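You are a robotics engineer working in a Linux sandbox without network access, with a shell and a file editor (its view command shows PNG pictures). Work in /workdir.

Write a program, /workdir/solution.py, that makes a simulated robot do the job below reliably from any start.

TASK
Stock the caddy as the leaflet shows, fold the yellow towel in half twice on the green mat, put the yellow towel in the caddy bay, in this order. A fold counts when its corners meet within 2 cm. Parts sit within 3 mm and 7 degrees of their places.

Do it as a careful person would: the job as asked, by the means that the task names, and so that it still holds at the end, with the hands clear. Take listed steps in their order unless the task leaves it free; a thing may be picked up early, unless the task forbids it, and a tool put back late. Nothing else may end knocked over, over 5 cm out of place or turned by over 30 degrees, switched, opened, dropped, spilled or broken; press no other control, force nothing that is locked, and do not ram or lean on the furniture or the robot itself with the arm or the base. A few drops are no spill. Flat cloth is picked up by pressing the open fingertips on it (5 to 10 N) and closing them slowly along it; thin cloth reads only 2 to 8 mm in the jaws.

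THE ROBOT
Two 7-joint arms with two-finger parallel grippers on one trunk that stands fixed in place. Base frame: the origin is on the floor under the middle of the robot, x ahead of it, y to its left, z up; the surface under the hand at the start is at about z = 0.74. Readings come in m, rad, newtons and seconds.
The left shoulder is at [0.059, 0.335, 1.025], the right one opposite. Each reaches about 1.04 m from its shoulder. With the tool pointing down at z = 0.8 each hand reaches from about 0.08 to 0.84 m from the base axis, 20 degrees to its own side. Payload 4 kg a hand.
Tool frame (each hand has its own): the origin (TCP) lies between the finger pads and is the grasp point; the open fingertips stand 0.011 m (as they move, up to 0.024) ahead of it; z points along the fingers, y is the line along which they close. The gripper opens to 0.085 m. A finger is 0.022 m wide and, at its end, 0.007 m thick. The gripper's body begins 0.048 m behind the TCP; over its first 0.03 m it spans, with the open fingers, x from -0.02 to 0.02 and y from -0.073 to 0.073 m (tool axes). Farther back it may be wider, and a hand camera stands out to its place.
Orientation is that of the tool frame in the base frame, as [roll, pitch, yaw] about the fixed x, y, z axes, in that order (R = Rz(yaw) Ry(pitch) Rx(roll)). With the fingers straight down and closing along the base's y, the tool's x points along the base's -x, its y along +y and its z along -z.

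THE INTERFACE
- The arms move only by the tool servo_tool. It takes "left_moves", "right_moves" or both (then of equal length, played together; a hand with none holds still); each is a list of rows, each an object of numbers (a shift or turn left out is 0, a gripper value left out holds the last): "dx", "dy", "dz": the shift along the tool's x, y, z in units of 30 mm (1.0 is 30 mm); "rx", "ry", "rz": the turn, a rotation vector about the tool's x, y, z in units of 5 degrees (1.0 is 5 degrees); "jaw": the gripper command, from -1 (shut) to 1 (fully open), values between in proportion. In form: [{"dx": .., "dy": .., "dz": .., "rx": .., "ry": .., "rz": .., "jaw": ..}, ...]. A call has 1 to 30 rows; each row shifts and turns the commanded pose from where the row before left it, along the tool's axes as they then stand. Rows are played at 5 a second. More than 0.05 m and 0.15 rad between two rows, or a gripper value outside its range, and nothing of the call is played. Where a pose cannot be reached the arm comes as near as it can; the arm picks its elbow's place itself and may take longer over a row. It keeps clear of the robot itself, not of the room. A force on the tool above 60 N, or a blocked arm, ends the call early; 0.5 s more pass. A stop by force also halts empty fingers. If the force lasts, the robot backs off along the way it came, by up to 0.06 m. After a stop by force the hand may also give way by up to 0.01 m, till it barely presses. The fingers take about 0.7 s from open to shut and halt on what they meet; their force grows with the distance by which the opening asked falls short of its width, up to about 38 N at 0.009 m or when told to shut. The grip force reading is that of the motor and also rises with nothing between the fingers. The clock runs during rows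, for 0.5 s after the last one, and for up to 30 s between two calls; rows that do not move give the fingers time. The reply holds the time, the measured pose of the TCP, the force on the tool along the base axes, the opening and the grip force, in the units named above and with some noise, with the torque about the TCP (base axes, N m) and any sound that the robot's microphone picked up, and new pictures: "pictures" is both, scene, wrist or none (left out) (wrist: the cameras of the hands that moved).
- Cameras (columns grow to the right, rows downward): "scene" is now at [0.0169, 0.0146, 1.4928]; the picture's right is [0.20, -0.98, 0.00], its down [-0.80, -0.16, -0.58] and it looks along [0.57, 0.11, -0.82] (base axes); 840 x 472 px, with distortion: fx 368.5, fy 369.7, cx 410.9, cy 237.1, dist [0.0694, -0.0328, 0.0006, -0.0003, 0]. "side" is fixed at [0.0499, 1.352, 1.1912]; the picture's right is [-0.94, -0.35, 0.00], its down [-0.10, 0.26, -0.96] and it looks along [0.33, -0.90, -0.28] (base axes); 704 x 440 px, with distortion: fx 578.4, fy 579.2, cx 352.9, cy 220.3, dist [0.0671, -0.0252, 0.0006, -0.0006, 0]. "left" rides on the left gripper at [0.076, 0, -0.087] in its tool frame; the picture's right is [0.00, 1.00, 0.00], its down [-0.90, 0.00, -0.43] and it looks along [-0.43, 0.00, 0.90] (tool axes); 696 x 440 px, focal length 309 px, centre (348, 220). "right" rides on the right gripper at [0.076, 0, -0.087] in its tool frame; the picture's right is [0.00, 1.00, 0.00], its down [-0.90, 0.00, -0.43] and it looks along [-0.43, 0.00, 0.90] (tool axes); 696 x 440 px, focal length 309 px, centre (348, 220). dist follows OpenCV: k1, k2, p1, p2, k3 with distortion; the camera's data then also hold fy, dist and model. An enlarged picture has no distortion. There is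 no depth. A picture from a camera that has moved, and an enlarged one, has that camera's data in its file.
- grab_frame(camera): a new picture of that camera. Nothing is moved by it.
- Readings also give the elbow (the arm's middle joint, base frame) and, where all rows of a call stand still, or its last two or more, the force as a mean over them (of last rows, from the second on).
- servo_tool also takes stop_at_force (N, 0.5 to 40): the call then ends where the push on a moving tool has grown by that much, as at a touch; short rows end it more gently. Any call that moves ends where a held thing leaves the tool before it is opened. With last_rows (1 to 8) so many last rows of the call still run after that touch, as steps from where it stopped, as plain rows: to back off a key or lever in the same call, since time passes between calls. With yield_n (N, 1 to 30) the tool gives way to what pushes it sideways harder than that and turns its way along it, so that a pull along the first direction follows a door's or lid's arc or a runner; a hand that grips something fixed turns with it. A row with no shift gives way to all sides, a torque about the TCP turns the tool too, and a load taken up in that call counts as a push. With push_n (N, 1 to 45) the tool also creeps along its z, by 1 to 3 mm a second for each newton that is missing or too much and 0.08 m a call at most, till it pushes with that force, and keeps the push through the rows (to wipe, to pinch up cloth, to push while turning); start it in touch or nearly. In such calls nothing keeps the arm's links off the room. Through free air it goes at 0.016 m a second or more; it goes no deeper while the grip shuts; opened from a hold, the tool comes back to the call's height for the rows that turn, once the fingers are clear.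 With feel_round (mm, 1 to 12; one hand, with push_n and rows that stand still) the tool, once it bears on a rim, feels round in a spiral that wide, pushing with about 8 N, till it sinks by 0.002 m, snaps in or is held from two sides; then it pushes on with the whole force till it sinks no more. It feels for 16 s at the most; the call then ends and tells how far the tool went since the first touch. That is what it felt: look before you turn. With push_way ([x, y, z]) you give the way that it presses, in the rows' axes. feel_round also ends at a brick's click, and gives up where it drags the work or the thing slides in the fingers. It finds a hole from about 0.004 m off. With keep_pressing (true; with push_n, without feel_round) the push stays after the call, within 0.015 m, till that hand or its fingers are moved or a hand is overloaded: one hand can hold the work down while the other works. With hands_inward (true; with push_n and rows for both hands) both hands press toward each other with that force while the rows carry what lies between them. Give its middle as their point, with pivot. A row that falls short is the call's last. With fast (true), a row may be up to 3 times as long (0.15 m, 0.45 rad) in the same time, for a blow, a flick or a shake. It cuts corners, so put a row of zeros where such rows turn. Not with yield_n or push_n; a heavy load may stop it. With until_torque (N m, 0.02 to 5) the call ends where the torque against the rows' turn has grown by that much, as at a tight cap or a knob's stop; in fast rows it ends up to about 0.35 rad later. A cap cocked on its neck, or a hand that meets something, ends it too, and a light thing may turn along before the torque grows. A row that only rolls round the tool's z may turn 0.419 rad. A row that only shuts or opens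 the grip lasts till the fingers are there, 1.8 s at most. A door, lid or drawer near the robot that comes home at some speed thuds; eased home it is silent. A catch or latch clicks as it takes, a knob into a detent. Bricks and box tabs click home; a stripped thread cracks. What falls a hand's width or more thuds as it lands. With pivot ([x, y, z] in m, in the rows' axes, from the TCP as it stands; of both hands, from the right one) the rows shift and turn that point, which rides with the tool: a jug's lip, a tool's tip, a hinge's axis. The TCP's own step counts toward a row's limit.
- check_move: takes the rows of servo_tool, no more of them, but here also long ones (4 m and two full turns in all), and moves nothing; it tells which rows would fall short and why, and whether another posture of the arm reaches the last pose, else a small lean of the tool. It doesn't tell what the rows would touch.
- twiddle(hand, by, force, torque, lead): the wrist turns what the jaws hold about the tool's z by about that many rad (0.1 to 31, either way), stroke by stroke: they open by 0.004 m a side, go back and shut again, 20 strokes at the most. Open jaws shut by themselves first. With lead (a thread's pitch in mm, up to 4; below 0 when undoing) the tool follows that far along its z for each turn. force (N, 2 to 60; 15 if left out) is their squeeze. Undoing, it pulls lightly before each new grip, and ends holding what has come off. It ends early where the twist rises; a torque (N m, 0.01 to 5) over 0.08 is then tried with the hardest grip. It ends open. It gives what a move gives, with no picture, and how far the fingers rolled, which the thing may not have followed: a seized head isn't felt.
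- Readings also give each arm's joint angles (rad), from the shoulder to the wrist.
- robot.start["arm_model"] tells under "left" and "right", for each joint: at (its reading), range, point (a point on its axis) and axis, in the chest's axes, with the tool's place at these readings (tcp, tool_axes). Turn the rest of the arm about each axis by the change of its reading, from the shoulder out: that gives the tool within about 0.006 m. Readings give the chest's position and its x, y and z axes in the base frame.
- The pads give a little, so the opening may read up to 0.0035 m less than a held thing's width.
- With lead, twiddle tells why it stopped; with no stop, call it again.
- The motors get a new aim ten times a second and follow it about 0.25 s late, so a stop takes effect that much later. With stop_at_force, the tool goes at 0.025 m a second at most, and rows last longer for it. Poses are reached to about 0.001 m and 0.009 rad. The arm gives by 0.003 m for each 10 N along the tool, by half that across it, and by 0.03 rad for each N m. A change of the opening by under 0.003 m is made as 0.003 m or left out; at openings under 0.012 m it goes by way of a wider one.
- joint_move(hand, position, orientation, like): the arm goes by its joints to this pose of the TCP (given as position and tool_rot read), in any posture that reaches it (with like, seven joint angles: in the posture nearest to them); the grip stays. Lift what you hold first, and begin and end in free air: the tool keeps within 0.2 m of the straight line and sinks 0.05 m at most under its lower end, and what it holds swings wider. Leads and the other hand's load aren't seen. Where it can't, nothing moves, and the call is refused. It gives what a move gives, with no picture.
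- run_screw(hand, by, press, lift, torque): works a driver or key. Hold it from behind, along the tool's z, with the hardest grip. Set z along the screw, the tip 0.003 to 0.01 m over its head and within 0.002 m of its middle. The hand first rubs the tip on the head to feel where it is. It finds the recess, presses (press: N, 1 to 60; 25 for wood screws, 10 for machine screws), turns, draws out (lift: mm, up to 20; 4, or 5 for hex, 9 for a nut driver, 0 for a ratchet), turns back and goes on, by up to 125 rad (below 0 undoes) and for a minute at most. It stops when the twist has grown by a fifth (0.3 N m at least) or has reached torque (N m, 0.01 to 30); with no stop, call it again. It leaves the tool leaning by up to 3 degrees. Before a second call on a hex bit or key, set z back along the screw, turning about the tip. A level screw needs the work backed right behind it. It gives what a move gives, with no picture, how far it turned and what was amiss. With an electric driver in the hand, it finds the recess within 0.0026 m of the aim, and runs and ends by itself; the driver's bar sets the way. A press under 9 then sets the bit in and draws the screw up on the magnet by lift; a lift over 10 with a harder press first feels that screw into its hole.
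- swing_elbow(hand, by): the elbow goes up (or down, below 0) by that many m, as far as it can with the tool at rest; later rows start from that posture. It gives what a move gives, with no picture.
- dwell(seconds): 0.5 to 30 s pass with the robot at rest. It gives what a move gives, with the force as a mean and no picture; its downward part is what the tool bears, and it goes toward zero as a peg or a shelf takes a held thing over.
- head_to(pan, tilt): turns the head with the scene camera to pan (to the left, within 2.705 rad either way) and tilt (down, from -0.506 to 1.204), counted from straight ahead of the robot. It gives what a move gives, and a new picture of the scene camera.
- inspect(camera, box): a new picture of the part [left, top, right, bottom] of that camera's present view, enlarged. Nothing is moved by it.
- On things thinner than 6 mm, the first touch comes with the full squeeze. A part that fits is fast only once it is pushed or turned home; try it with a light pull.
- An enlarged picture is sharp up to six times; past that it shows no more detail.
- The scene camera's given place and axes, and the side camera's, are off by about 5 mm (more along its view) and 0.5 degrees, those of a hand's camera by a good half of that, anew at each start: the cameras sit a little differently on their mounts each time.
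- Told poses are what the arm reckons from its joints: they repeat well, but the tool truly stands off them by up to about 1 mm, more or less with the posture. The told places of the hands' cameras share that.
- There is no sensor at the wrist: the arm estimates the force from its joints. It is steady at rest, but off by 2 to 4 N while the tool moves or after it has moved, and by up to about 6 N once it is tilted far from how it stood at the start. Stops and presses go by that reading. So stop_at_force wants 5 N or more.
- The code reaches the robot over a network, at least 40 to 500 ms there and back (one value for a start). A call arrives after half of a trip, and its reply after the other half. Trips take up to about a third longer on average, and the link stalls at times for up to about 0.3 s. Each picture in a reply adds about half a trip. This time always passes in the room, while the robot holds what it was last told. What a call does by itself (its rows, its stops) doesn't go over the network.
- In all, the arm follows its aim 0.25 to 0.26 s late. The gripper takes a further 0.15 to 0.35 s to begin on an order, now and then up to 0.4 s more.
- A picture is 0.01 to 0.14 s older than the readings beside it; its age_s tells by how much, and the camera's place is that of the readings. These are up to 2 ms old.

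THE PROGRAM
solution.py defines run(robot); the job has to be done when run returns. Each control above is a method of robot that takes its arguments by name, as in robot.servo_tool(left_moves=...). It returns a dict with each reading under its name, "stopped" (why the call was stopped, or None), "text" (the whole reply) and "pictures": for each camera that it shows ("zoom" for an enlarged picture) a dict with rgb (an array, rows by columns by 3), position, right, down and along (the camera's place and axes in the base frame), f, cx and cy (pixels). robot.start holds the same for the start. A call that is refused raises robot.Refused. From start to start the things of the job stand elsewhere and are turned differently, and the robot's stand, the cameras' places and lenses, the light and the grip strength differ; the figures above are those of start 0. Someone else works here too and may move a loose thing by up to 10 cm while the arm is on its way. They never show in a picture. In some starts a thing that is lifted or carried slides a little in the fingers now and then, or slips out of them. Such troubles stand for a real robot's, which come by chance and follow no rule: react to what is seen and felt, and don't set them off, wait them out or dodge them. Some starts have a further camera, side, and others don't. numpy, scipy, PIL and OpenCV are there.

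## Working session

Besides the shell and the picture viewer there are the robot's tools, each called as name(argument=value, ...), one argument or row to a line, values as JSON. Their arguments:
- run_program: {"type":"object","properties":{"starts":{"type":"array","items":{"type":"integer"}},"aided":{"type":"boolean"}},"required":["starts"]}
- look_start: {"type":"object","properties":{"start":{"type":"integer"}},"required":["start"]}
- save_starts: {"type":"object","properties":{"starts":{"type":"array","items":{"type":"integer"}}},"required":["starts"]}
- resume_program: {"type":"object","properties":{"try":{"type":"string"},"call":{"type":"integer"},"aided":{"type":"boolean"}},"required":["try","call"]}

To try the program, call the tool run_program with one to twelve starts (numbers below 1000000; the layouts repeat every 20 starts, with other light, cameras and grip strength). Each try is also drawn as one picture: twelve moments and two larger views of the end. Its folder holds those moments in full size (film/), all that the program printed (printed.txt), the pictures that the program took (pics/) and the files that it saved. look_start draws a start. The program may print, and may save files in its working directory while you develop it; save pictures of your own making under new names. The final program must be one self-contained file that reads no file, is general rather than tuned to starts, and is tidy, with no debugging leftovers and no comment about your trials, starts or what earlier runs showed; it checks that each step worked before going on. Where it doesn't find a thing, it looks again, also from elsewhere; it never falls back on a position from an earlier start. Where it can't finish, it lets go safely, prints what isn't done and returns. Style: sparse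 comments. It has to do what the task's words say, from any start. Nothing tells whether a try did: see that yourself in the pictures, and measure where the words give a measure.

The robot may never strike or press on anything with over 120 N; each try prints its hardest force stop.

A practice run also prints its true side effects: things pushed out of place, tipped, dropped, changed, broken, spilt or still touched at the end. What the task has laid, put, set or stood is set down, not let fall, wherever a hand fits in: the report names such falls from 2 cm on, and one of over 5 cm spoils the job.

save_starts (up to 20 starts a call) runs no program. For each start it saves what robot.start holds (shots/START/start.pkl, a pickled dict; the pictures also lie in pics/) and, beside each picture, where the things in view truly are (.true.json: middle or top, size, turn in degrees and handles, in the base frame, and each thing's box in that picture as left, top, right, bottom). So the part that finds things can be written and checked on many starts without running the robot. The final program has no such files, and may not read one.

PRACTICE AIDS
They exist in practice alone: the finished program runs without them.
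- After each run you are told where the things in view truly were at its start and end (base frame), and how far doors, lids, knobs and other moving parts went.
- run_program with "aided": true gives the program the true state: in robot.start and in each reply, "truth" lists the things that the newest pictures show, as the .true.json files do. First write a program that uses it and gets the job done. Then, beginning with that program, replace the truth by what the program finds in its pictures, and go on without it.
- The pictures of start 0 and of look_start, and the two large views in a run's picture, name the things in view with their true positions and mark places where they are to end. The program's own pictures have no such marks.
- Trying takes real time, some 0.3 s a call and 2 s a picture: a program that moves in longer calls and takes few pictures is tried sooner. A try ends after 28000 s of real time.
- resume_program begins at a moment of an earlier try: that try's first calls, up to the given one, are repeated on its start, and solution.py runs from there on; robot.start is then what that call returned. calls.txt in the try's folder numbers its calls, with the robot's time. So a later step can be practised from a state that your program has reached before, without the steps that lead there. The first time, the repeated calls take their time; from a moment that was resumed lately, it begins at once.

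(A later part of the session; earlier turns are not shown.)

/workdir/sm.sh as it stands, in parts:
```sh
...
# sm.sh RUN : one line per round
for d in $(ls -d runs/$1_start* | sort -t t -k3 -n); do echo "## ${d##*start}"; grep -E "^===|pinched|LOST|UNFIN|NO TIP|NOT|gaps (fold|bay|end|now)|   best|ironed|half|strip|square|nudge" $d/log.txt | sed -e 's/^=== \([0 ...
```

run_program(
  starts=[0,1,2,3,4,5,6,7,8,9,10,11],
  aided=true,
)

```text
start 0: the program ran to its end; ended at 504 s after 205 calls; force stops 0; side effects: none; picture: runs/092_start0/film.png
truly, at the start (base frame, m): mix oil bottle middle [0.643, -0.261, 0.789], turned -168.0 degrees; mix oil bottle middle [0.756, -0.239, 0.789], turned 22.0 degrees; fuel stabilizer bottle middle [0.402, -0.228, 0.796], turned 96.0 degrees; grease jar middle [0.553, -0.246, 0.769], turned -61.0 degrees; plug socket middle [0.409, -0.165, 0.771], turned -177.0 degrees; long spark plug middle [0.46, -0.182, 0.787], turned 0.0 degrees; long spark plug middle [0.46, -0.23, 0.787], turned 0.0 degrees; tire gauge middle [0.46, -0.278, 0.808], turned 0.0 degrees; yellow towel middle [0.635, 0.331, 0.764], its own corners [[0.618, 0.339, 0.743], [0.616, 0.234, 0.75], [0.602, 0.24, 0.759], [0.692, 0.39, 0.743]], 24% lying open; green mat top [0.6, 0.335, 0.742], turned -90.0 degrees; caddy bay top [0.519, -0.01, 0.744], turned -90.0 degrees; tractor caddy middle [0.575, -0.01, 0.757], turned -90.0 degrees
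truly, at the end (base frame, m): mix oil bottle middle [0.643, -0.261, 0.789], turned -168.0 degrees; mix oil bottle middle [0.756, -0.239, 0.789], turned 22.0 degrees; fuel stabilizer bottle middle [0.402, -0.228, 0.796], turned 96.0 degrees; grease jar middle [0.553, -0.246, 0.769], turned -61.0 degrees; plug socket middle [0.409, -0.165, 0.771], turned -177.0 degrees; long spark plug middle [0.46, -0.182, 0.787], turned 0.0 degrees; long spark plug middle [0.46, -0.23, 0.787], turned 0.0 degrees; tire gauge middle [0.46, -0.278, 0.808], turned 0.0 degrees; yellow towel middle [0.623, 0.311, 0.743], its own corners [[0.762, 0.474, 0.743], [0.467, 0.462, 0.75], [0.493, 0.139, 0.748], [0.772, 0.172, 0.754]], 97% lying open; green mat top [0.6, 0.335, 0.742], turned -90.0 degrees; caddy bay top [0.527, -0.007, 0.744], turned -93.0 degrees; tractor caddy middle [0.583, -0.01, 0.757], turned -93.0 degrees

start 1: the program ran to its end; ended at 497 s after 227 calls; force stops 0; side effects: none; picture: runs/092_start1/film.png
truly, at the start (base frame, m): mix oil bottle middle [0.461, -0.372, 0.789], turned 104.0 degrees; mix oil bottle middle [0.66, -0.434, 0.789], turned -148.0 degrees; fuel stabilizer bottle middle [0.813, -0.373, 0.796], turned 88.0 degrees; grease jar middle [0.526, -0.448, 0.769], turned 173.0 degrees; plug socket middle [0.464, -0.263, 0.771], turned 51.0 degrees; long spark plug middle [0.51, -0.282, 0.787], turned 0.0 degrees; long spark plug middle [0.51, -0.33, 0.787], turned 0.0 degrees; tire gauge middle [0.51, -0.378, 0.808], turned 0.0 degrees; yellow towel middle [0.638, 0.208, 0.764], its own corners [[0.62, 0.221, 0.743], [0.601, 0.114, 0.764], [0.568, 0.138, 0.773], [0.711, 0.263, 0.743]], 24% lying open; green mat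 top [0.65, 0.235, 0.742], turned -90.0 degrees; caddy bay top [0.569, -0.11, 0.744], turned -90.0 degrees; tractor caddy middle [0.625, -0.11, 0.757], turned -90.0 degrees
truly, at the end (base frame, m): mix oil bottle middle [0.461, -0.372, 0.789], turned 104.0 degrees; mix oil bottle middle [0.66, -0.434, 0.789], turned -148.0 degrees; fuel stabilizer bottle middle [0.813, -0.373, 0.796], turned 88.0 degrees; grease jar middle [0.526, -0.448, 0.769], turned 173.0 degrees; plug socket middle [0.464, -0.263, 0.771], turned 51.0 degrees; long spark plug middle [0.51, -0.282, 0.787], turned 0.0 degrees; long spark plug middle [0.51, -0.33, 0.787], turned 0.0 degrees; tire gauge middle [0.51, -0.378, 0.808], turned 0.0 degrees; yellow towel middle [0.66, 0.225, 0.744], its own corners [[0.825, 0.088, 0.743], [0.821, 0.374, 0.745], [0.498, 0.364, 0.743], [0.523, 0.083, 0.761]], 97% lying open; green mat top [0.65, 0.235, 0.742], turned -90.0 degrees; caddy bay top [0.569, -0.11, 0.744], turned -90.0 degrees; tractor caddy middle [0.625, -0.11, 0.757], turned -90.0 degrees

start 2: the program ran to its end; ended at 454 s after 234 calls; force stops 0; side effects: none; picture: runs/092_start2/film.png
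truly, at the start (base frame, m): mix oil bottle middle [0.653, -0.395, 0.789], turned 4.0 degrees; mix oil bottle middle [0.807, -0.191, 0.789], turned 58.0 degrees; fuel stabilizer bottle middle [0.624, -0.325, 0.796], turned 168.0 degrees; grease jar middle [0.693, -0.293, 0.769], turned 135.0 degrees; plug socket middle [0.507, -0.323, 0.771], turned -20.0 degrees; long spark plug middle [0.46, -0.282, 0.787], turned 0.0 degrees; long spark plug middle [0.46, -0.33, 0.787], turned 0.0 degrees; tire gauge middle [0.46, -0.378, 0.808], turned 0.0 degrees; yellow towel middle [0.576, 0.245, 0.768], its own corners [[0.554, 0.264, 0.743], [0.529, 0.163, 0.757], [0.51, 0.177, 0.762], [0.645, 0.297, 0.743]], 19% lying open; caddy bay top [0.519, -0.11, 0.744], turned -90.0 degrees; tractor caddy middle [0.575, -0.11, 0.757], turned -90.0 degrees
truly, at the end (base frame, m): mix oil bottle middle [0.653, -0.395, 0.789], turned 4.0 degrees; mix oil bottle middle [0.807, -0.191, 0.789], turned 58.0 degrees; fuel stabilizer bottle middle [0.624, -0.325, 0.796], turned 168.0 degrees; grease jar middle [0.693, -0.293, 0.769], turned 135.0 degrees; plug socket middle [0.507, -0.323, 0.771], turned -20.0 degrees; long spark plug middle [0.46, -0.282, 0.787], turned 0.0 degrees; long spark plug middle [0.46, -0.33, 0.787], turned 0.0 degrees; tire gauge middle [0.46, -0.378, 0.808], turned 0.0 degrees; yellow towel middle [0.528, -0.117, 0.748], its own corners [[0.614, -0.057, 0.751], [0.615, -0.059, 0.749], [0.616, -0.062, 0.745], [0.607, -0.064, 0.76]], 26% lying open; green mat top [0.6, 0.235, 0.742], turned -90.0 degrees; caddy bay top [0.519, -0.11, 0.744], turned -90.0 degrees; tractor caddy middle [0.575, -0.11, 0.757], turned -90.0 degrees

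start 3: the program ran to its end; ended at 551 s after 255 calls; force stops 0; side effects: none; picture: runs/092_start3/film.png
truly, at the start (base frame, m): mix oil bottle middle [0.481, -0.371, 0.789], turned 1.0 degrees; mix oil bottle middle [0.593, -0.341, 0.789], turned -35.0 degrees; fuel stabilizer bottle middle [0.368, -0.379, 0.796], turned -148.0 degrees; grease jar middle [0.669, -0.241, 0.769], turned -125.0 degrees; plug socket middle [0.524, -0.264, 0.771], turned 54.0 degrees; long spark plug middle [0.36, -0.232, 0.787], turned 0.0 degrees; long spark plug middle [0.36, -0.28, 0.787], turned 0.0 degrees; tire gauge middle [0.36, -0.328, 0.808], turned 0.0 degrees; yellow towel middle [0.514, 0.246, 0.762], its own corners [[0.49, 0.266, 0.743], [0.498, 0.161, 0.782], [0.457, 0.155, 0.785], [0.597, 0.281, 0.743]], 25% lying open; green mat top [0.5, 0.285, 0.742], turned -90.0 degrees; caddy bay top [0.419, -0.06, 0.744], turned -90.0 degrees; tractor caddy middle [0.475, -0.06, 0.757], turned -90.0 degrees
truly, at the end (base frame, m): mix oil bottle middle [0.481, -0.371, 0.789], turned 1.0 degrees; mix oil bottle middle [0.593, -0.341, 0.789], turned -35.0 degrees; fuel stabilizer bottle middle [0.368, -0.379, 0.796], turned -148.0 degrees; grease jar middle [0.669, -0.241, 0.769], turned -125.0 degrees; plug socket middle [0.524, -0.264, 0.771], turned 54.0 degrees; long spark plug middle [0.36, -0.232, 0.787], turned 0.0 degrees; long spark plug middle [0.36, -0.28, 0.787], turned 0.0 degrees; tire gauge middle [0.36, -0.328, 0.808], turned 0.0 degrees; yellow towel middle [0.474, 0.263, 0.744], its own corners [[0.6, 0.094, 0.753], [0.364, 0.11, 0.757], [0.397, 0.423, 0.745], [0.622, 0.421, 0.743]], 88% lying open; green mat top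 [0.5, 0.285, 0.742], turned -90.0 degrees; caddy bay top [0.424, -0.056, 0.744], turned -92.0 degrees; tractor caddy middle [0.48, -0.058, 0.757], turned -92.0 degrees

start 4: the program ran to its end; ended at 489 s after 219 calls; force stops 0; side effects: none; picture: runs/092_start4/film.png
truly, at the start (base frame, m): mix oil bottle middle [0.617, -0.389, 0.789], turned 90.0 degrees; mix oil bottle middle [0.659, -0.239, 0.789], turned -87.0 degrees; fuel stabilizer bottle middle [0.513, -0.258, 0.796], turned -172.0 degrees; grease jar middle [0.514, -0.319, 0.769], turned -75.0 degrees; plug socket middle [0.605, -0.235, 0.771], turned 163.0 degrees; long spark plug middle [0.41, -0.232, 0.787], turned 0.0 degrees; long spark plug middle [0.41, -0.28, 0.787], turned 0.0 degrees; tire gauge middle [0.41, -0.328, 0.808], turned 0.0 degrees; yellow towel middle [0.576, 0.344, 0.768], its own corners [[0.552, 0.361, 0.743], [0.539, 0.26, 0.747], [0.533, 0.268, 0.769], [0.636, 0.412, 0.743]], 20% lying open; green mat top [0.55, 0.285, 0.742], turned -90.0 degrees; caddy bay top [0.469, -0.06, 0.744], turned -90.0 degrees; tractor caddy middle [0.525, -0.06, 0.757], turned -90.0 degrees; leaflet middle [0.866, -0.181, 0.873], turned -94.0 degrees
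truly, at the end (base frame, m): mix oil bottle middle [0.617, -0.389, 0.789], turned 90.0 degrees; mix oil bottle middle [0.659, -0.239, 0.789], turned -87.0 degrees; fuel stabilizer bottle middle [0.513, -0.258, 0.796], turned -172.0 degrees; grease jar middle [0.514, -0.319, 0.769], turned -75.0 degrees; plug socket middle [0.605, -0.235, 0.771], turned 163.0 degrees; long spark plug middle [0.41, -0.232, 0.787], turned 0.0 degrees; long spark plug middle [0.41, -0.28, 0.787], turned 0.0 degrees; tire gauge middle [0.41, -0.328, 0.808], turned 0.0 degrees; yellow towel middle [0.484, 0.266, 0.749], its own corners [[0.432, 0.111, 0.746], [0.429, 0.122, 0.755], [0.428, 0.439, 0.758], [0.636, 0.335, 0.754]], 52% lying open; green mat top [0.55, 0.285, 0.742], turned -90.0 degrees; caddy bay top [0.469, -0.06, 0.744], turned -90.0 degrees; tractor caddy middle [0.525, -0.06, 0.757], turned -90.0 degrees

start 5: the program ran to its end; ended at 262 s after 137 calls; force stops 0; side effects: none; picture: runs/092_start5/film.png
truly, at the start (base frame, m): mix oil bottle middle [0.64, -0.379, 0.789], turned -80.0 degrees; mix oil bottle middle [0.653, -0.511, 0.789], turned 44.0 degrees; fuel stabilizer bottle middle [0.559, -0.399, 0.796], turned 6.0 degrees; grease jar middle [0.352, -0.54, 0.769], turned -150.0 degrees; plug socket middle [0.421, -0.457, 0.771], turned 124.0 degrees; long spark plug middle [0.36, -0.382, 0.787], turned 0.0 degrees; long spark plug middle [0.36, -0.43, 0.787], turned 0.0 degrees; tire gauge middle [0.36, -0.478, 0.808], turned 0.0 degrees; yellow towel middle [0.468, 0.172, 0.764], its own corners [[0.45, 0.198, 0.743], [0.419, 0.077, 0.778], [0.403, 0.109, 0.769], [0.565, 0.206, 0.743]], 26% lying open; green mat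 top [0.5, 0.135, 0.742], turned -90.0 degrees; caddy bay top [0.419, -0.21, 0.744], turned -90.0 degrees; tractor caddy middle [0.475, -0.21, 0.757], turned -90.0 degrees
truly, at the end (base frame, m): mix oil bottle middle [0.64, -0.379, 0.789], turned -80.0 degrees; mix oil bottle middle [0.653, -0.511, 0.789], turned 44.0 degrees; fuel stabilizer bottle middle [0.559, -0.399, 0.796], turned 6.0 degrees; grease jar middle [0.352, -0.54, 0.769], turned -150.0 degrees; plug socket middle [0.421, -0.457, 0.771], turned 124.0 degrees; long spark plug middle [0.36, -0.382, 0.787], turned 0.0 degrees; long spark plug middle [0.36, -0.43, 0.787], turned 0.0 degrees; tire gauge middle [0.36, -0.478, 0.808], turned 0.0 degrees; yellow towel middle [0.418, -0.218, 0.748], its own corners [[0.498, -0.145, 0.75], [0.49, -0.148, 0.76], [0.495, -0.164, 0.754], [0.5, -0.152, 0.745]], 27% lying open; green mat top [0.5, 0.135, 0.742], turned -90.0 degrees; caddy bay top [0.419, -0.21, 0.744], turned -90.0 degrees; tractor caddy middle [0.475, -0.21, 0.757], turned -90.0 degrees

start 6: the program ran to its end; ended at 484 s after 220 calls; force stops 0; side effects: none; picture: runs/092_start6/film.png
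truly, at the start (base frame, m): mix oil bottle middle [0.484, -0.225, 0.789], turned 4.0 degrees; mix oil bottle middle [0.43, -0.312, 0.789], turned -73.0 degrees; fuel stabilizer bottle middle [0.51, -0.312, 0.796], turned -76.0 degrees; grease jar middle [0.656, -0.226, 0.769], turned 61.0 degrees; plug socket middle [0.626, -0.304, 0.771], turned 137.0 degrees; long spark plug middle [0.36, -0.232, 0.787], turned 0.0 degrees; long spark plug middle [0.36, -0.28, 0.787], turned 0.0 degrees; tire gauge middle [0.36, -0.328, 0.808], turned 0.0 degrees; yellow towel middle [0.538, 0.258, 0.764], its own corners [[0.508, 0.277, 0.743], [0.517, 0.155, 0.777], [0.472, 0.218, 0.779], [0.624, 0.315, 0.743]], 24% lying open; green mat top [0.5, 0.285, 0.742], turned -90.0 degrees; caddy bay top [0.419, -0.06, 0.744], turned -90.0 degrees; tractor caddy middle [0.475, -0.06, 0.757], turned -90.0 degrees
truly, at the end (base frame, m): mix oil bottle middle [0.484, -0.225, 0.789], turned 4.0 degrees; mix oil bottle middle [0.43, -0.312, 0.789], turned -73.0 degrees; fuel stabilizer bottle middle [0.51, -0.312, 0.796], turned -76.0 degrees; grease jar middle [0.656, -0.226, 0.769], turned 61.0 degrees; plug socket middle [0.626, -0.304, 0.771], turned 137.0 degrees; long spark plug middle [0.36, -0.232, 0.787], turned 0.0 degrees; long spark plug middle [0.36, -0.28, 0.787], turned 0.0 degrees; tire gauge middle [0.36, -0.328, 0.808], turned 0.0 degrees; yellow towel middle [0.535, 0.266, 0.744], its own corners [[0.396, 0.099, 0.745], [0.682, 0.122, 0.761], [0.666, 0.422, 0.756], [0.393, 0.418, 0.753]], 96% lying open; green mat top [0.5, 0.285, 0.742], turned -90.0 degrees; caddy bay top [0.419, -0.06, 0.744], turned -90.0 degrees; tractor caddy middle [0.475, -0.06, 0.757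], turned -90.0 degrees; leaflet middle [0.829, -0.175, 0.873], turned -82.0 degrees

start 7: the program ran to its end; ended at 521 s after 225 calls; force stops 0; side effects: none; picture: runs/092_start7/film.png
truly, at the start (base frame, m): mix oil bottle middle [0.442, -0.335, 0.789], turned -63.0 degrees; mix oil bottle middle [0.577, -0.186, 0.789], turned -117.0 degrees; fuel stabilizer bottle middle [0.526, -0.339, 0.796], turned -91.0 degrees; grease jar middle [0.51, -0.231, 0.769], turned -170.0 degrees; plug socket middle [0.308, -0.17, 0.771], turned 0.0 degrees; long spark plug middle [0.36, -0.182, 0.787], turned 0.0 degrees; long spark plug middle [0.36, -0.23, 0.787], turned 0.0 degrees; tire gauge middle [0.36, -0.278, 0.808], turned 0.0 degrees; yellow towel middle [0.529, 0.277, 0.76], its own corners [[0.533, 0.291, 0.743], [0.453, 0.226, 0.746], [0.455, 0.21, 0.757], [0.662, 0.313, 0.744]], 28% lying open; green mat top [0.5, 0.335, 0.742], turned -90.0 degrees; caddy bay top [0.419, -0.01, 0.744], turned -90.0 degrees; tractor caddy middle [0.475, -0.01, 0.757], turned -90.0 degrees; leaflet middle [0.828, -0.079, 0.873], turned -98.0 degrees
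truly, at the end (base frame, m): mix oil bottle middle [0.442, -0.335, 0.789], turned -63.0 degrees; mix oil bottle middle [0.577, -0.186, 0.789], turned -117.0 degrees; fuel stabilizer bottle middle [0.526, -0.339, 0.796], turned -91.0 degrees; grease jar middle [0.51, -0.231, 0.769], turned -170.0 degrees; plug socket middle [0.308, -0.17, 0.771], turned 0.0 degrees; long spark plug middle [0.36, -0.182, 0.787], turned 0.0 degrees; long spark plug middle [0.36, -0.23, 0.787], turned 0.0 degrees; tire gauge middle [0.36, -0.278, 0.808], turned 0.0 degrees; yellow towel middle [0.462, 0.33, 0.745], its own corners [[0.36, 0.49, 0.756], [0.588, 0.492, 0.757], [0.599, 0.165, 0.753], [0.378, 0.185, 0.755]], 84% lying open; green mat top [0.5, 0.335, 0.742], turned -90.0 degrees; caddy bay top [0.419, -0.01, 0.744], turned -90.0 degrees; tractor caddy middle [0.475, -0.01, 0.757], turned -90.0 degrees; leaflet middle [0.828, -0.079, 0.873], turned -98.0 degrees

start 8: the program ran to its end; ended at 468 s after 207 calls; force stops 0; side effects: none; picture: runs/092_start8/film.png
truly, at the start (base frame, m): mix oil bottle middle [0.571, -0.223, 0.789], turned -146.0 degrees; mix oil bottle middle [0.35, -0.217, 0.789], turned -45.0 degrees; fuel stabilizer bottle middle [0.486, -0.24, 0.796], turned 133.0 degrees; grease jar middle [0.667, -0.335, 0.769], turned 144.0 degrees; plug socket middle [0.485, -0.39, 0.771], turned 5.0 degrees; long spark plug middle [0.41, -0.232, 0.787], turned 0.0 degrees; long spark plug middle [0.41, -0.28, 0.787], turned 0.0 degrees; tire gauge middle [0.41, -0.328, 0.808], turned 0.0 degrees; yellow towel middle [0.613, 0.236, 0.763], its own corners [[0.589, 0.254, 0.743], [0.564, 0.139, 0.768], [0.552, 0.18, 0.773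], [0.699, 0.285, 0.743]], 24% lying open; green mat top [0.55, 0.285, 0.742], turned -90.0 degrees; caddy bay top [0.469, -0.06, 0.744], turned -90.0 degrees; tractor caddy middle [0.525, -0.06, 0.757], turned -90.0 degrees
truly, at the end (base frame, m): mix oil bottle middle [0.571, -0.223, 0.789], turned -146.0 degrees; mix oil bottle middle [0.35, -0.217, 0.789], turned -45.0 degrees; fuel stabilizer bottle middle [0.486, -0.24, 0.796], turned 133.0 degrees; grease jar middle [0.667, -0.335, 0.769], turned 144.0 degrees; plug socket middle [0.485, -0.39, 0.771], turned 5.0 degrees; long spark plug middle [0.41, -0.232, 0.787], turned 0.0 degrees; long spark plug middle [0.41, -0.28, 0.787], turned 0.0 degrees; tire gauge middle [0.41, -0.328, 0.808], turned 0.0 degrees; yellow towel middle [0.472, -0.06, 0.748], its own corners [[0.55, 0.007, 0.745], [0.549, -0.006, 0.763], [0.549, 0.01, 0.759], [0.551, 0.007, 0.756]], 26% lying open; green mat top [0.55, 0.285, 0.742], turned -90.0 degrees; caddy bay top [0.469, -0.06, 0.744], turned -90.0 degrees; tractor caddy middle [0.525, -0.06, 0.757], turned -90.0 degrees; leaflet middle [0.894, -0.124, 0.873], turned -91.0 degrees

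start 9: the program ran to its end; ended at 498 s after 233 calls; force stops 0; side effects: none; picture: runs/092_start9/film.png
truly, at the start (base frame, m): mix oil bottle middle [0.531, -0.394, 0.789], turned 168.0 degrees; mix oil bottle middle [0.428, -0.384, 0.789], turned -172.0 degrees; fuel stabilizer bottle middle [0.61, -0.5, 0.796], turned 11.0 degrees; grease jar middle [0.677, -0.365, 0.769], turned -105.0 degrees; plug socket middle [0.35, -0.535, 0.771], turned -89.0 degrees; long spark plug middle [0.36, -0.382, 0.787], turned 0.0 degrees; long spark plug middle [0.36, -0.43, 0.787], turned 0.0 degrees; tire gauge middle [0.36, -0.478, 0.808], turned 0.0 degrees; yellow towel middle [0.54, 0.152, 0.762], its own corners [[0.523, 0.165, 0.743], [0.498, 0.055, 0.775], [0.495, 0.051, 0.782], [0.634, 0.211, 0.743]], 27% lying open; green mat top [0.5, 0.135, 0.742], turned -90.0 degrees; caddy bay top [0.419, -0.21, 0.744], turned -90.0 degrees; tractor caddy middle [0.475, -0.21, 0.757], turned -90.0 degrees
truly, at the end (base frame, m): mix oil bottle middle [0.531, -0.394, 0.789], turned 168.0 degrees; mix oil bottle middle [0.428, -0.384, 0.789], turned -172.0 degrees; fuel stabilizer bottle middle [0.61, -0.5, 0.796], turned 11.0 degrees; grease jar middle [0.677, -0.365, 0.769], turned -105.0 degrees; plug socket middle [0.35, -0.535, 0.771], turned -89.0 degrees; long spark plug middle [0.36, -0.382, 0.787], turned 0.0 degrees; long spark plug middle [0.36, -0.43, 0.787], turned 0.0 degrees; tire gauge middle [0.36, -0.478, 0.808], turned 0.0 degrees; yellow towel middle [0.519, 0.182, 0.752], its own corners [[0.668, 0.059, 0.753], [0.546, 0.158, 0.745], [0.359, 0.23, 0.743], [0.367, 0.13, 0.757]], 50% lying open; green mat top [0.5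, 0.135, 0.742], turned -90.0 degrees; caddy bay top [0.419, -0.21, 0.744], turned -90.0 degrees; tractor caddy middle [0.475, -0.21, 0.757], turned -90.0 degrees; leaflet middle [0.83, -0.299, 0.873], turned -93.0 degrees

start 10: the program ran to its end; ended at 232 s after 126 calls; force stops 0; side effects: none; picture: runs/092_start10/film.png
truly, at the start (base frame, m): mix oil bottle middle [0.46, -0.238, 0.789], turned -170.0 degrees; mix oil bottle middle [0.539, -0.357, 0.789], turned 48.0 degrees; fuel stabilizer bottle middle [0.474, -0.36, 0.796], turned -10.0 degrees; grease jar middle [0.371, -0.373, 0.769], turned 135.0 degrees; plug socket middle [0.271, -0.398, 0.771], turned -79.0 degrees; long spark plug middle [0.31, -0.232, 0.787], turned 0.0 degrees; long spark plug middle [0.31, -0.28, 0.787], turned 0.0 degrees; tire gauge middle [0.31, -0.328, 0.808], turned 0.0 degrees; yellow towel middle [0.5, 0.298, 0.766], its own corners [[0.487, 0.302, 0.743], [0.51, 0.2, 0.781], [0.452, 0.229, 0.75], [0.556, 0.335, 0.743]], 20% lying open; green mat top [0.45, 0.285, 0.742], turned -90.0 degrees; caddy bay top [0.369, -0.06, 0.744], turned -90.0 degrees; tractor caddy middle [0.425, -0.06, 0.757], turned -90.0 degrees; leaflet middle [0.789, -0.165, 0.873], turned -93.0 degrees
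truly, at the end (base frame, m): mix oil bottle middle [0.46, -0.238, 0.789], turned -170.0 degrees; mix oil bottle middle [0.539, -0.357, 0.789], turned 48.0 degrees; fuel stabilizer bottle middle [0.474, -0.36, 0.796], turned -10.0 degrees; grease jar middle [0.371, -0.373, 0.769], turned 135.0 degrees; plug socket middle [0.271, -0.398, 0.771], turned -79.0 degrees; long spark plug middle [0.31, -0.232, 0.787], turned 0.0 degrees; long spark plug middle [0.31, -0.28, 0.787], turned 0.0 degrees; tire gauge middle [0.31, -0.328, 0.808], turned 0.0 degrees; yellow towel middle [0.364, -0.065, 0.748], its own corners [[0.444, -0.004, 0.749], [0.438, 0.008, 0.748], [0.435, 0.01, 0.749], [0.437, 0.015, 0.751]], 26% lying open; green mat top [0.45, 0.285, 0.742], turned -90.0 degrees; caddy bay top [0.369, -0.06, 0.744], turned -90.0 degrees; tractor caddy middle [0.425, -0.06, 0.757], turned -90.0 degrees; leaflet middle [0.789, -0.165, 0.873], turned -93.0 degrees

start 11: the program ran to its end; ended at 482 s after 220 calls; force stops 0; side effects: none; picture: runs/092_start11/film.png
truly, at the start (base frame, m): mix oil bottle middle [0.43, -0.413, 0.789], turned -91.0 degrees; mix oil bottle middle [0.627, -0.289, 0.789], turned 109.0 degrees; fuel stabilizer bottle middle [0.312, -0.324, 0.796], turned -90.0 degrees; grease jar middle [0.463, -0.35, 0.769], turned -178.0 degrees; plug socket middle [0.561, -0.346, 0.771], turned -46.0 degrees; long spark plug middle [0.36, -0.282, 0.787], turned 0.0 degrees; long spark plug middle [0.36, -0.33, 0.787], turned 0.0 degrees; tire gauge middle [0.36, -0.378, 0.808], turned 0.0 degrees; yellow towel middle [0.484, 0.249, 0.763], its own corners [[0.473, 0.273, 0.743], [0.4, 0.192, 0.754], [0.422,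 0.182, 0.775], [0.602, 0.299, 0.743]], 26% lying open; green mat top [0.5, 0.235, 0.742], turned -90.0 degrees; caddy bay top [0.419, -0.11, 0.744], turned -90.0 degrees; leaflet middle [0.799, -0.227, 0.873], turned -92.0 degrees; tractor caddy middle [0.475, -0.11, 0.757], turned -90.0 degrees
truly, at the end (base frame, m): mix oil bottle middle [0.43, -0.413, 0.789], turned -91.0 degrees; mix oil bottle middle [0.627, -0.289, 0.789], turned 109.0 degrees; fuel stabilizer bottle middle [0.312, -0.324, 0.796], turned -90.0 degrees; grease jar middle [0.463, -0.35, 0.769], turned -178.0 degrees; plug socket middle [0.561, -0.346, 0.771], turned -46.0 degrees; long spark plug middle [0.36, -0.282, 0.787], turned 0.0 degrees; long spark plug middle [0.36, -0.33, 0.787], turned 0.0 degrees; tire gauge middle [0.36, -0.378, 0.808], turned 0.0 degrees; yellow towel middle [0.472, 0.068, 0.753], its own corners [[0.655, 0.038, 0.743], [0.419, 0.004, 0.742], [0.271, 0.065, 0.752], [0.415, 0.047, 0.751]], 41% lying open; green mat top [0.5, 0.235, 0.742], turned -90.0 degrees; caddy bay top [0.419, -0.11, 0.744], turned -90.0 degrees; tractor caddy middle [0.475, -0.11, 0.757], turned -90.0 degrees; leaflet middle [0.799, -0.227, 0.873], turned -92.0 degrees
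```

```bash
cd /workdir; for s in 0 1 2 3 4 5 6 7 8 9 10 11; do echo "## $s"; grep -E "^===|LOST|NOT THERE|verdict|gaps (fold1|back|both|hanging|laid|fold2|clamped|down|in bay)|width |edge \[|reach" runs/092_start$s/log.txt | sed -e 's/^=== \([0-9]*\) \([0-9]*\)\.[0-9]* folds \([0-9]\) area \([0-9.]*\).*/@\1:\2s f\3 \4/; s/, /,/g; s/   gaps /\n   /; s/   edge \(\[[^]]*\]\).*/e\1/; s/  */ /g' | tr '\n' '|' | sed 's/||/\n  /g; s/|/ /g' | cut -c1-330; echo; done
```

```text
## 0
@0:38s f0 0.26 @1:69s f0 0.43 @2:104s f0 0.54 @3:145s f0 0.77  > 180.0 right hand out of reach,approached as far as the arm can: row 1 (row 1: joint 4 at its end (1 is at the shoulder); short by 0.011 m and 0.14 rad)  > 181.7 right hand out of reach,approached as far as the arm can: row 2 (row 2: joint 4 at its end (1 is at the 
   fold1 [((0,1),[-1,-12,2]),((3,2),[-6,-3,5])] @8:326s f1 0.53  verdict [] true 12 @9:330s f0 0.53 @10:376s f0 0.93 @11:404s f0 0.94 @12:441s f0 1.01 @13:466s f0 0.99 @14:503s f0 1.02 

## 1
@0:34s f0 0.26 @1:62s f0 0.27 @2:104s f0 0.65 @3:145s f0 0.88 @4:176s f0 0.95 @5:198s f0 0.97 @6:210s f0 0.97 @7:245s f0 0.96 @8:259s f0 0.96 @9:294s f0 1.02 @10:307s f0 1.02 @11:340s f0 1.01
   fold1 [((1,0),[1,0,3]),((2,3),[-4,15,15])] @12:374s f1 0.52  verdict 1 true 15 @13:377s f0 0.52 @14:419s f0 0.93 @15:446s f0 1.03 @16:459s f0 0.98 @17:496s f0 1.01 

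## 2
@0:32s f0 0.20 @1:61s f0 0.54 @2:97s f0 0.95 @3:110s f0 0.96 @4:145s f0 1.02
   fold1 [((0,3),[1,-13,6]),((1,2),[-18,-10,11])] @5:177s f1 0.54  verdict [] true 21 @6:219s f0 0.93 @7:254s f0 1.01 @8:268s f0 1.02 @9:309s f0 1.01 @10:323s f0 1.02 @11:335s f0 1.03
   fold1 [((0,3),[-1,-7,8]),((1,2),[1,3,11])] @12:369s f1 0.54  verdict [] true 7 e[-1,-4,12] e[-1,-4,16]  width 0.0016
   back [((0,3),[-6,-10,6]),((1,2),[-4,7,14])]
   both [((0,3),[-6,-11,7]),((1,2),[-5,6,11])]
   hanging max 32 [(0,[0,0,29]),(1,[-4,-3,31]),(2,[2,-21,36]),(3,[-3,10,40])]
   laid max 22 [(2,[0,0,1]),(0,[15,-5,4]),(1,[1,-1,4]),(3,[9,-12,17])]
   fold2 max 21 [(2,[0,0,1]),(0,[13,-4,4]),(1,[0,0,4]),(3,[7,-11,18])] @13:420s f2 0.28
   clamped max 17 [(2,[0,0,1]),(1,[2,0,3]),(0,[12,-3,4]),(3,[1,-8,16])]
   down max 19 [(2,[0,0,3]),(1,[3,-2,8]),(0,[5,-3,9]),(3,[-2,-10,19])]
   in bay max 18 [(2,[0,0,3]),(1,[3,-1,7]),(0,[5,-2,9]),(3,[-2,-9,18])] 

## 3
@0:32s f0 0.28 @1:59s f0 0.35 @2:99s f0 0.36 @3:135s f0 0.43 @4:177s f0 0.54 @5:215s f0 0.89 @6:249s f0 0.98 @7:263s f0 0.98 @8:296s f0 0.99
   fold1 [((3,2),[-7,3,17]),((0,1),[-2,8,9])] @9:329s f1 0.52  verdict [] true 9 @10:333s f0 0.52 @11:372s f0 1.02
   fold1 [((3,2),[29,-10,7]),((1,0),[3,5,1])] @12:405s f1 0.54  verdict 1 true 31 @13:450s f0 0.93 @14:476s f0 1.01
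   fold1 [((3,2),[-4,-13,13]),((1,0),[33,9,5])] @15:509s f1 0.54  verdict 1 true 34 @16:551s f0 0.91 

## 4
@0:33s f0 0.22 @1:61s f0 0.30 @2:104s f0 0.67 @3:143s f0 0.99 @4:166s f0 0.99 @5:203s f0 1.01 @6:219s f0 1.01 @7:256s f0 1.00 @8:271s f0 1.00 @9:304s f0 1.03
   fold1 [((2,3),[-4,-3,6]),((1,0),[-1,-2,11])] @10:338s f1 0.52  verdict [] true 4 @11:342s f0 0.52 @12:388s f0 0.93 @13:414s f0 1.02
   fold1 [((3,2),[0,0,6]),((0,1),[2,4,4])] @14:445s f1 0.52  verdict [] true 4 @15:448s f0 0.53 @16:489s f0 0.53 

## 5
@0:33s f0 0.27 @1:62s f0 0.38 @2:100s f0 0.69 @3:139s f0 1.00
   fold1 [((2,1),[0,-4,2]),((0,3),[-5,7,13])] @4:173s f1 0.53  verdict [] true 8 e[-4,-3,12]  width 0.0023
   back [((2,1),[2,-2,1]),((0,3),[-6,9,12])]
   both [((2,1),[4,-4,2]),((0,3),[-6,9,12])]
   hanging max 42 [(0,[0,0,33]),(1,[-1,9,41]),(2,[-1,10,42]),(3,[-5,-32,46])]
   laid max 15 [(3,[0,0,1]),(0,[4,1,3]),(2,[12,-7,7]),(1,[6,-3,11])]
   fold2 max 14 [(3,[0,0,1]),(0,[4,1,2]),(2,[7,-4,12]),(1,[4,-2,13])] @5:226s f2 0.28
   clamped max 16 [(3,[0,0,1]),(0,[5,2,3]),(2,[-8,2,7]),(1,[6,-3,13])]
   down max 19 [(3,[0,0,3]),(0,[7,-2,8]),(2,[-11,-4,11]),(1,[5,-10,18])]
   in bay max 20 [(3,[0,0,3]),(0,[7,-2,8]),(2,[-12,-5,12]),(1,[4,-10,18])] 

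## 6
@0:33s f0 0.25 @1:63s f0 0.47 @2:102s f0 0.53 @3:144s f0 0.97 @4:168s f0 0.97 @5:192s f0 0.95 @6:208s f0 0.95 @7:240s f0 0.99 @8:262s f0 1.00 @9:275s f0 1.00 @10:310s f0 1.00 @11:332s f0 1.00 @12:345s f0 0.97 @13:384s f0 0.99 @14:398s f0 1.00 @15:432s f0 1.02 @16:446s f0 1.02 @17:483s f0 1.01 

## 7
@0:34s f0 0.30 @1:66s f0 0.54 @2:108s f0 0.99 @3:130s f0 0.99 @4:146s f0 1.00 @5:182s f0 1.04
   fold1 [((1,0),[-3,-4,10]),((2,3),[-5,6,9])] @6:216s f1 0.54  verdict [] true 8 @7:220s f0 0.54 @8:261s f0 0.55 @9:302s f0 0.67 @10:342s f0 0.80 @11:381s f0 1.03 @12:396s f0 1.04 @13:431s f0 1.04
   fold1 [((1,0),[-4,1,6]),((2,3),[-9,9,4])] @14:467s f1 0.53  verdict [] true 12 @15:471s f0 0.53 @16:520s f0 0.89 

## 8
@0:33s f0 0.26 @1:63s f0 0.31 @2:96s f0 0.38 @3:138s f0 0.71 @4:176s f0 0.81 @5:213s f0 1.03 @6:228s f0 1.01 @7:243s f0 1.01 @8:288s f0 1.04 @9:330s f0 1.00
   fold1 [((2,1),[-4,-9,11]),((3,0),[-7,7,19])] @10:366s f1 0.52  verdict [] true 10 e[-1,-2,12]  width 0.0024
   back [((2,1),[-6,-9,12]),((3,0),[-8,11,19])]
   both [((2,1),[-6,-8,11]),((3,0),[-12,10,21])]
   hanging max 51 [(2,[0,0,34]),(3,[3,-3,38]),(0,[0,-42,44]),(1,[1,9,48])]
   laid max 20 [(0,[0,0,1]),(3,[-1,2,9]),(2,[3,0,12]),(1,[-7,-3,20])]
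   fold2 max 21 [(0,[0,0,1]),(3,[-3,4,9]),(2,[1,2,11]),(1,[-9,-1,20])] @11:422s f2 0.28
   clamped max 21 [(0,[0,0,1]),(3,[-1,3,9]),(2,[3,1,12]),(1,[-10,0,19])]
   down max 23 [(0,[0,0,3]),(3,[-1,1,14]),(2,[2,-1,18]),(1,[-14,-1,21])]
   in bay max 22 [(0,[0,0,3]),(3,[0,1,14]),(2,[3,-1,17]),(1,[-13,-1,21])] 

## 9
@0:33s f0 0.28 @1:61s f0 0.37 @2:99s f0 0.38 @3:137s f0 0.41 @4:168s f0 0.38 @5:208s f0 0.51 @6:248s f0 0.80 @7:283s f0 0.97 @8:307s f0 0.98 @9:341s f0 1.00
   fold1 [((1,2),[-1,6,6]),((0,3),[3,10,0])] @10:372s f1 0.53  verdict [] true 10 e[-9,-9,12]  width 0.0021
   back [((1,2),[10,-17,12]),((3,0),[-12,-31,2])]
   both [((1,2),[8,-17,15]),((3,0),[-11,-27,2])]
   hanging [((2,3),[-22,-27,3]),((1,0),[63,-106,4])]
   laid [((3,2),[2,10,8]),((0,1),[15,-94,11])]
   fold2 [((3,2),[2,8,8]),((0,1),[18,-98,3])] @11:427s f2 0.36 @12:458s f0 0.44 @13:497s f0 0.53 

## 10
@0:30s f0 0.22 @1:58s f0 0.43 @2:99s f0 0.92 @3:113s f0 1.04
   fold1 [((3,0),[1,-3,2]),((2,1),[3,-1,1])] @4:147s f1 0.54  verdict [] true 3 e[-2,-2,12]  width 0.0023
   back [((3,0),[1,-3,5]),((2,1),[1,6,2])]
   both [((3,0),[-2,-2,3]),((2,1),[-1,5,2])]
   hanging max 39 [(3,[0,0,32]),(2,[-3,-5,32]),(1,[-7,-7,36]),(0,[-1,32,40])]
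   laid max 17 [(3,[0,0,1]),(1,[0,-17,3]),(2,[-3,-14,4]),(0,[-2,-6,7])]
   fold2 max 16 [(3,[0,0,1]),(1,[0,-16,3]),(2,[-3,-13,4]),(0,[-7,-4,7])] @5:195s f2 0.28
   clamped max 16 [(3,[0,0,2]),(1,[-4,-12,3]),(2,[-5,-10,4]),(0,[-12,1,6])]
   down max 20 [(1,[0,0,6]),(0,[-12,7,7]),(2,[2,-2,7]),(3,[7,0,9])]
   in bay max 20 [(1,[0,0,6]),(0,[-12,6,7]),(2,[2,-3,7]),(3,[7,-1,9])] 

## 11
@0:32s f0 0.27 @1:59s f0 0.37 @2:90s f0 0.38 @3:127s f0 0.71 @4:164s f0 0.76 @5:201s f0 1.00 @6:223s f0 1.00 @7:258s f0 1.03
   fold1 [((2,3),[-10,-4,10]),((1,0),[-8,-1,8])] @8:292s f1 0.53  verdict [] true 11 @9:295s f0 0.53 @10:336s f0 0.93 @11:372s f0 1.01 @12:407s f0 1.04
   fold1 [((2,3),[1,-8,0]),((1,0),[-1,-4,5])] @13:441s f1 0.54  verdict [] true 8 @14:445s f0 0.54 LOST False [0.0,0.0023] [([313,413,1136],[1,-41,0],array([ 1.9,-0.9,-1.7]),(1.5751464268071436,array([0.,0.])),(1.5705966352329044,array([ 0.00159164,-0.00500032]))),([313,56,1136],[1,42,-1],array([-1. , 1.2,-1.5]),(-1.571038547338
```

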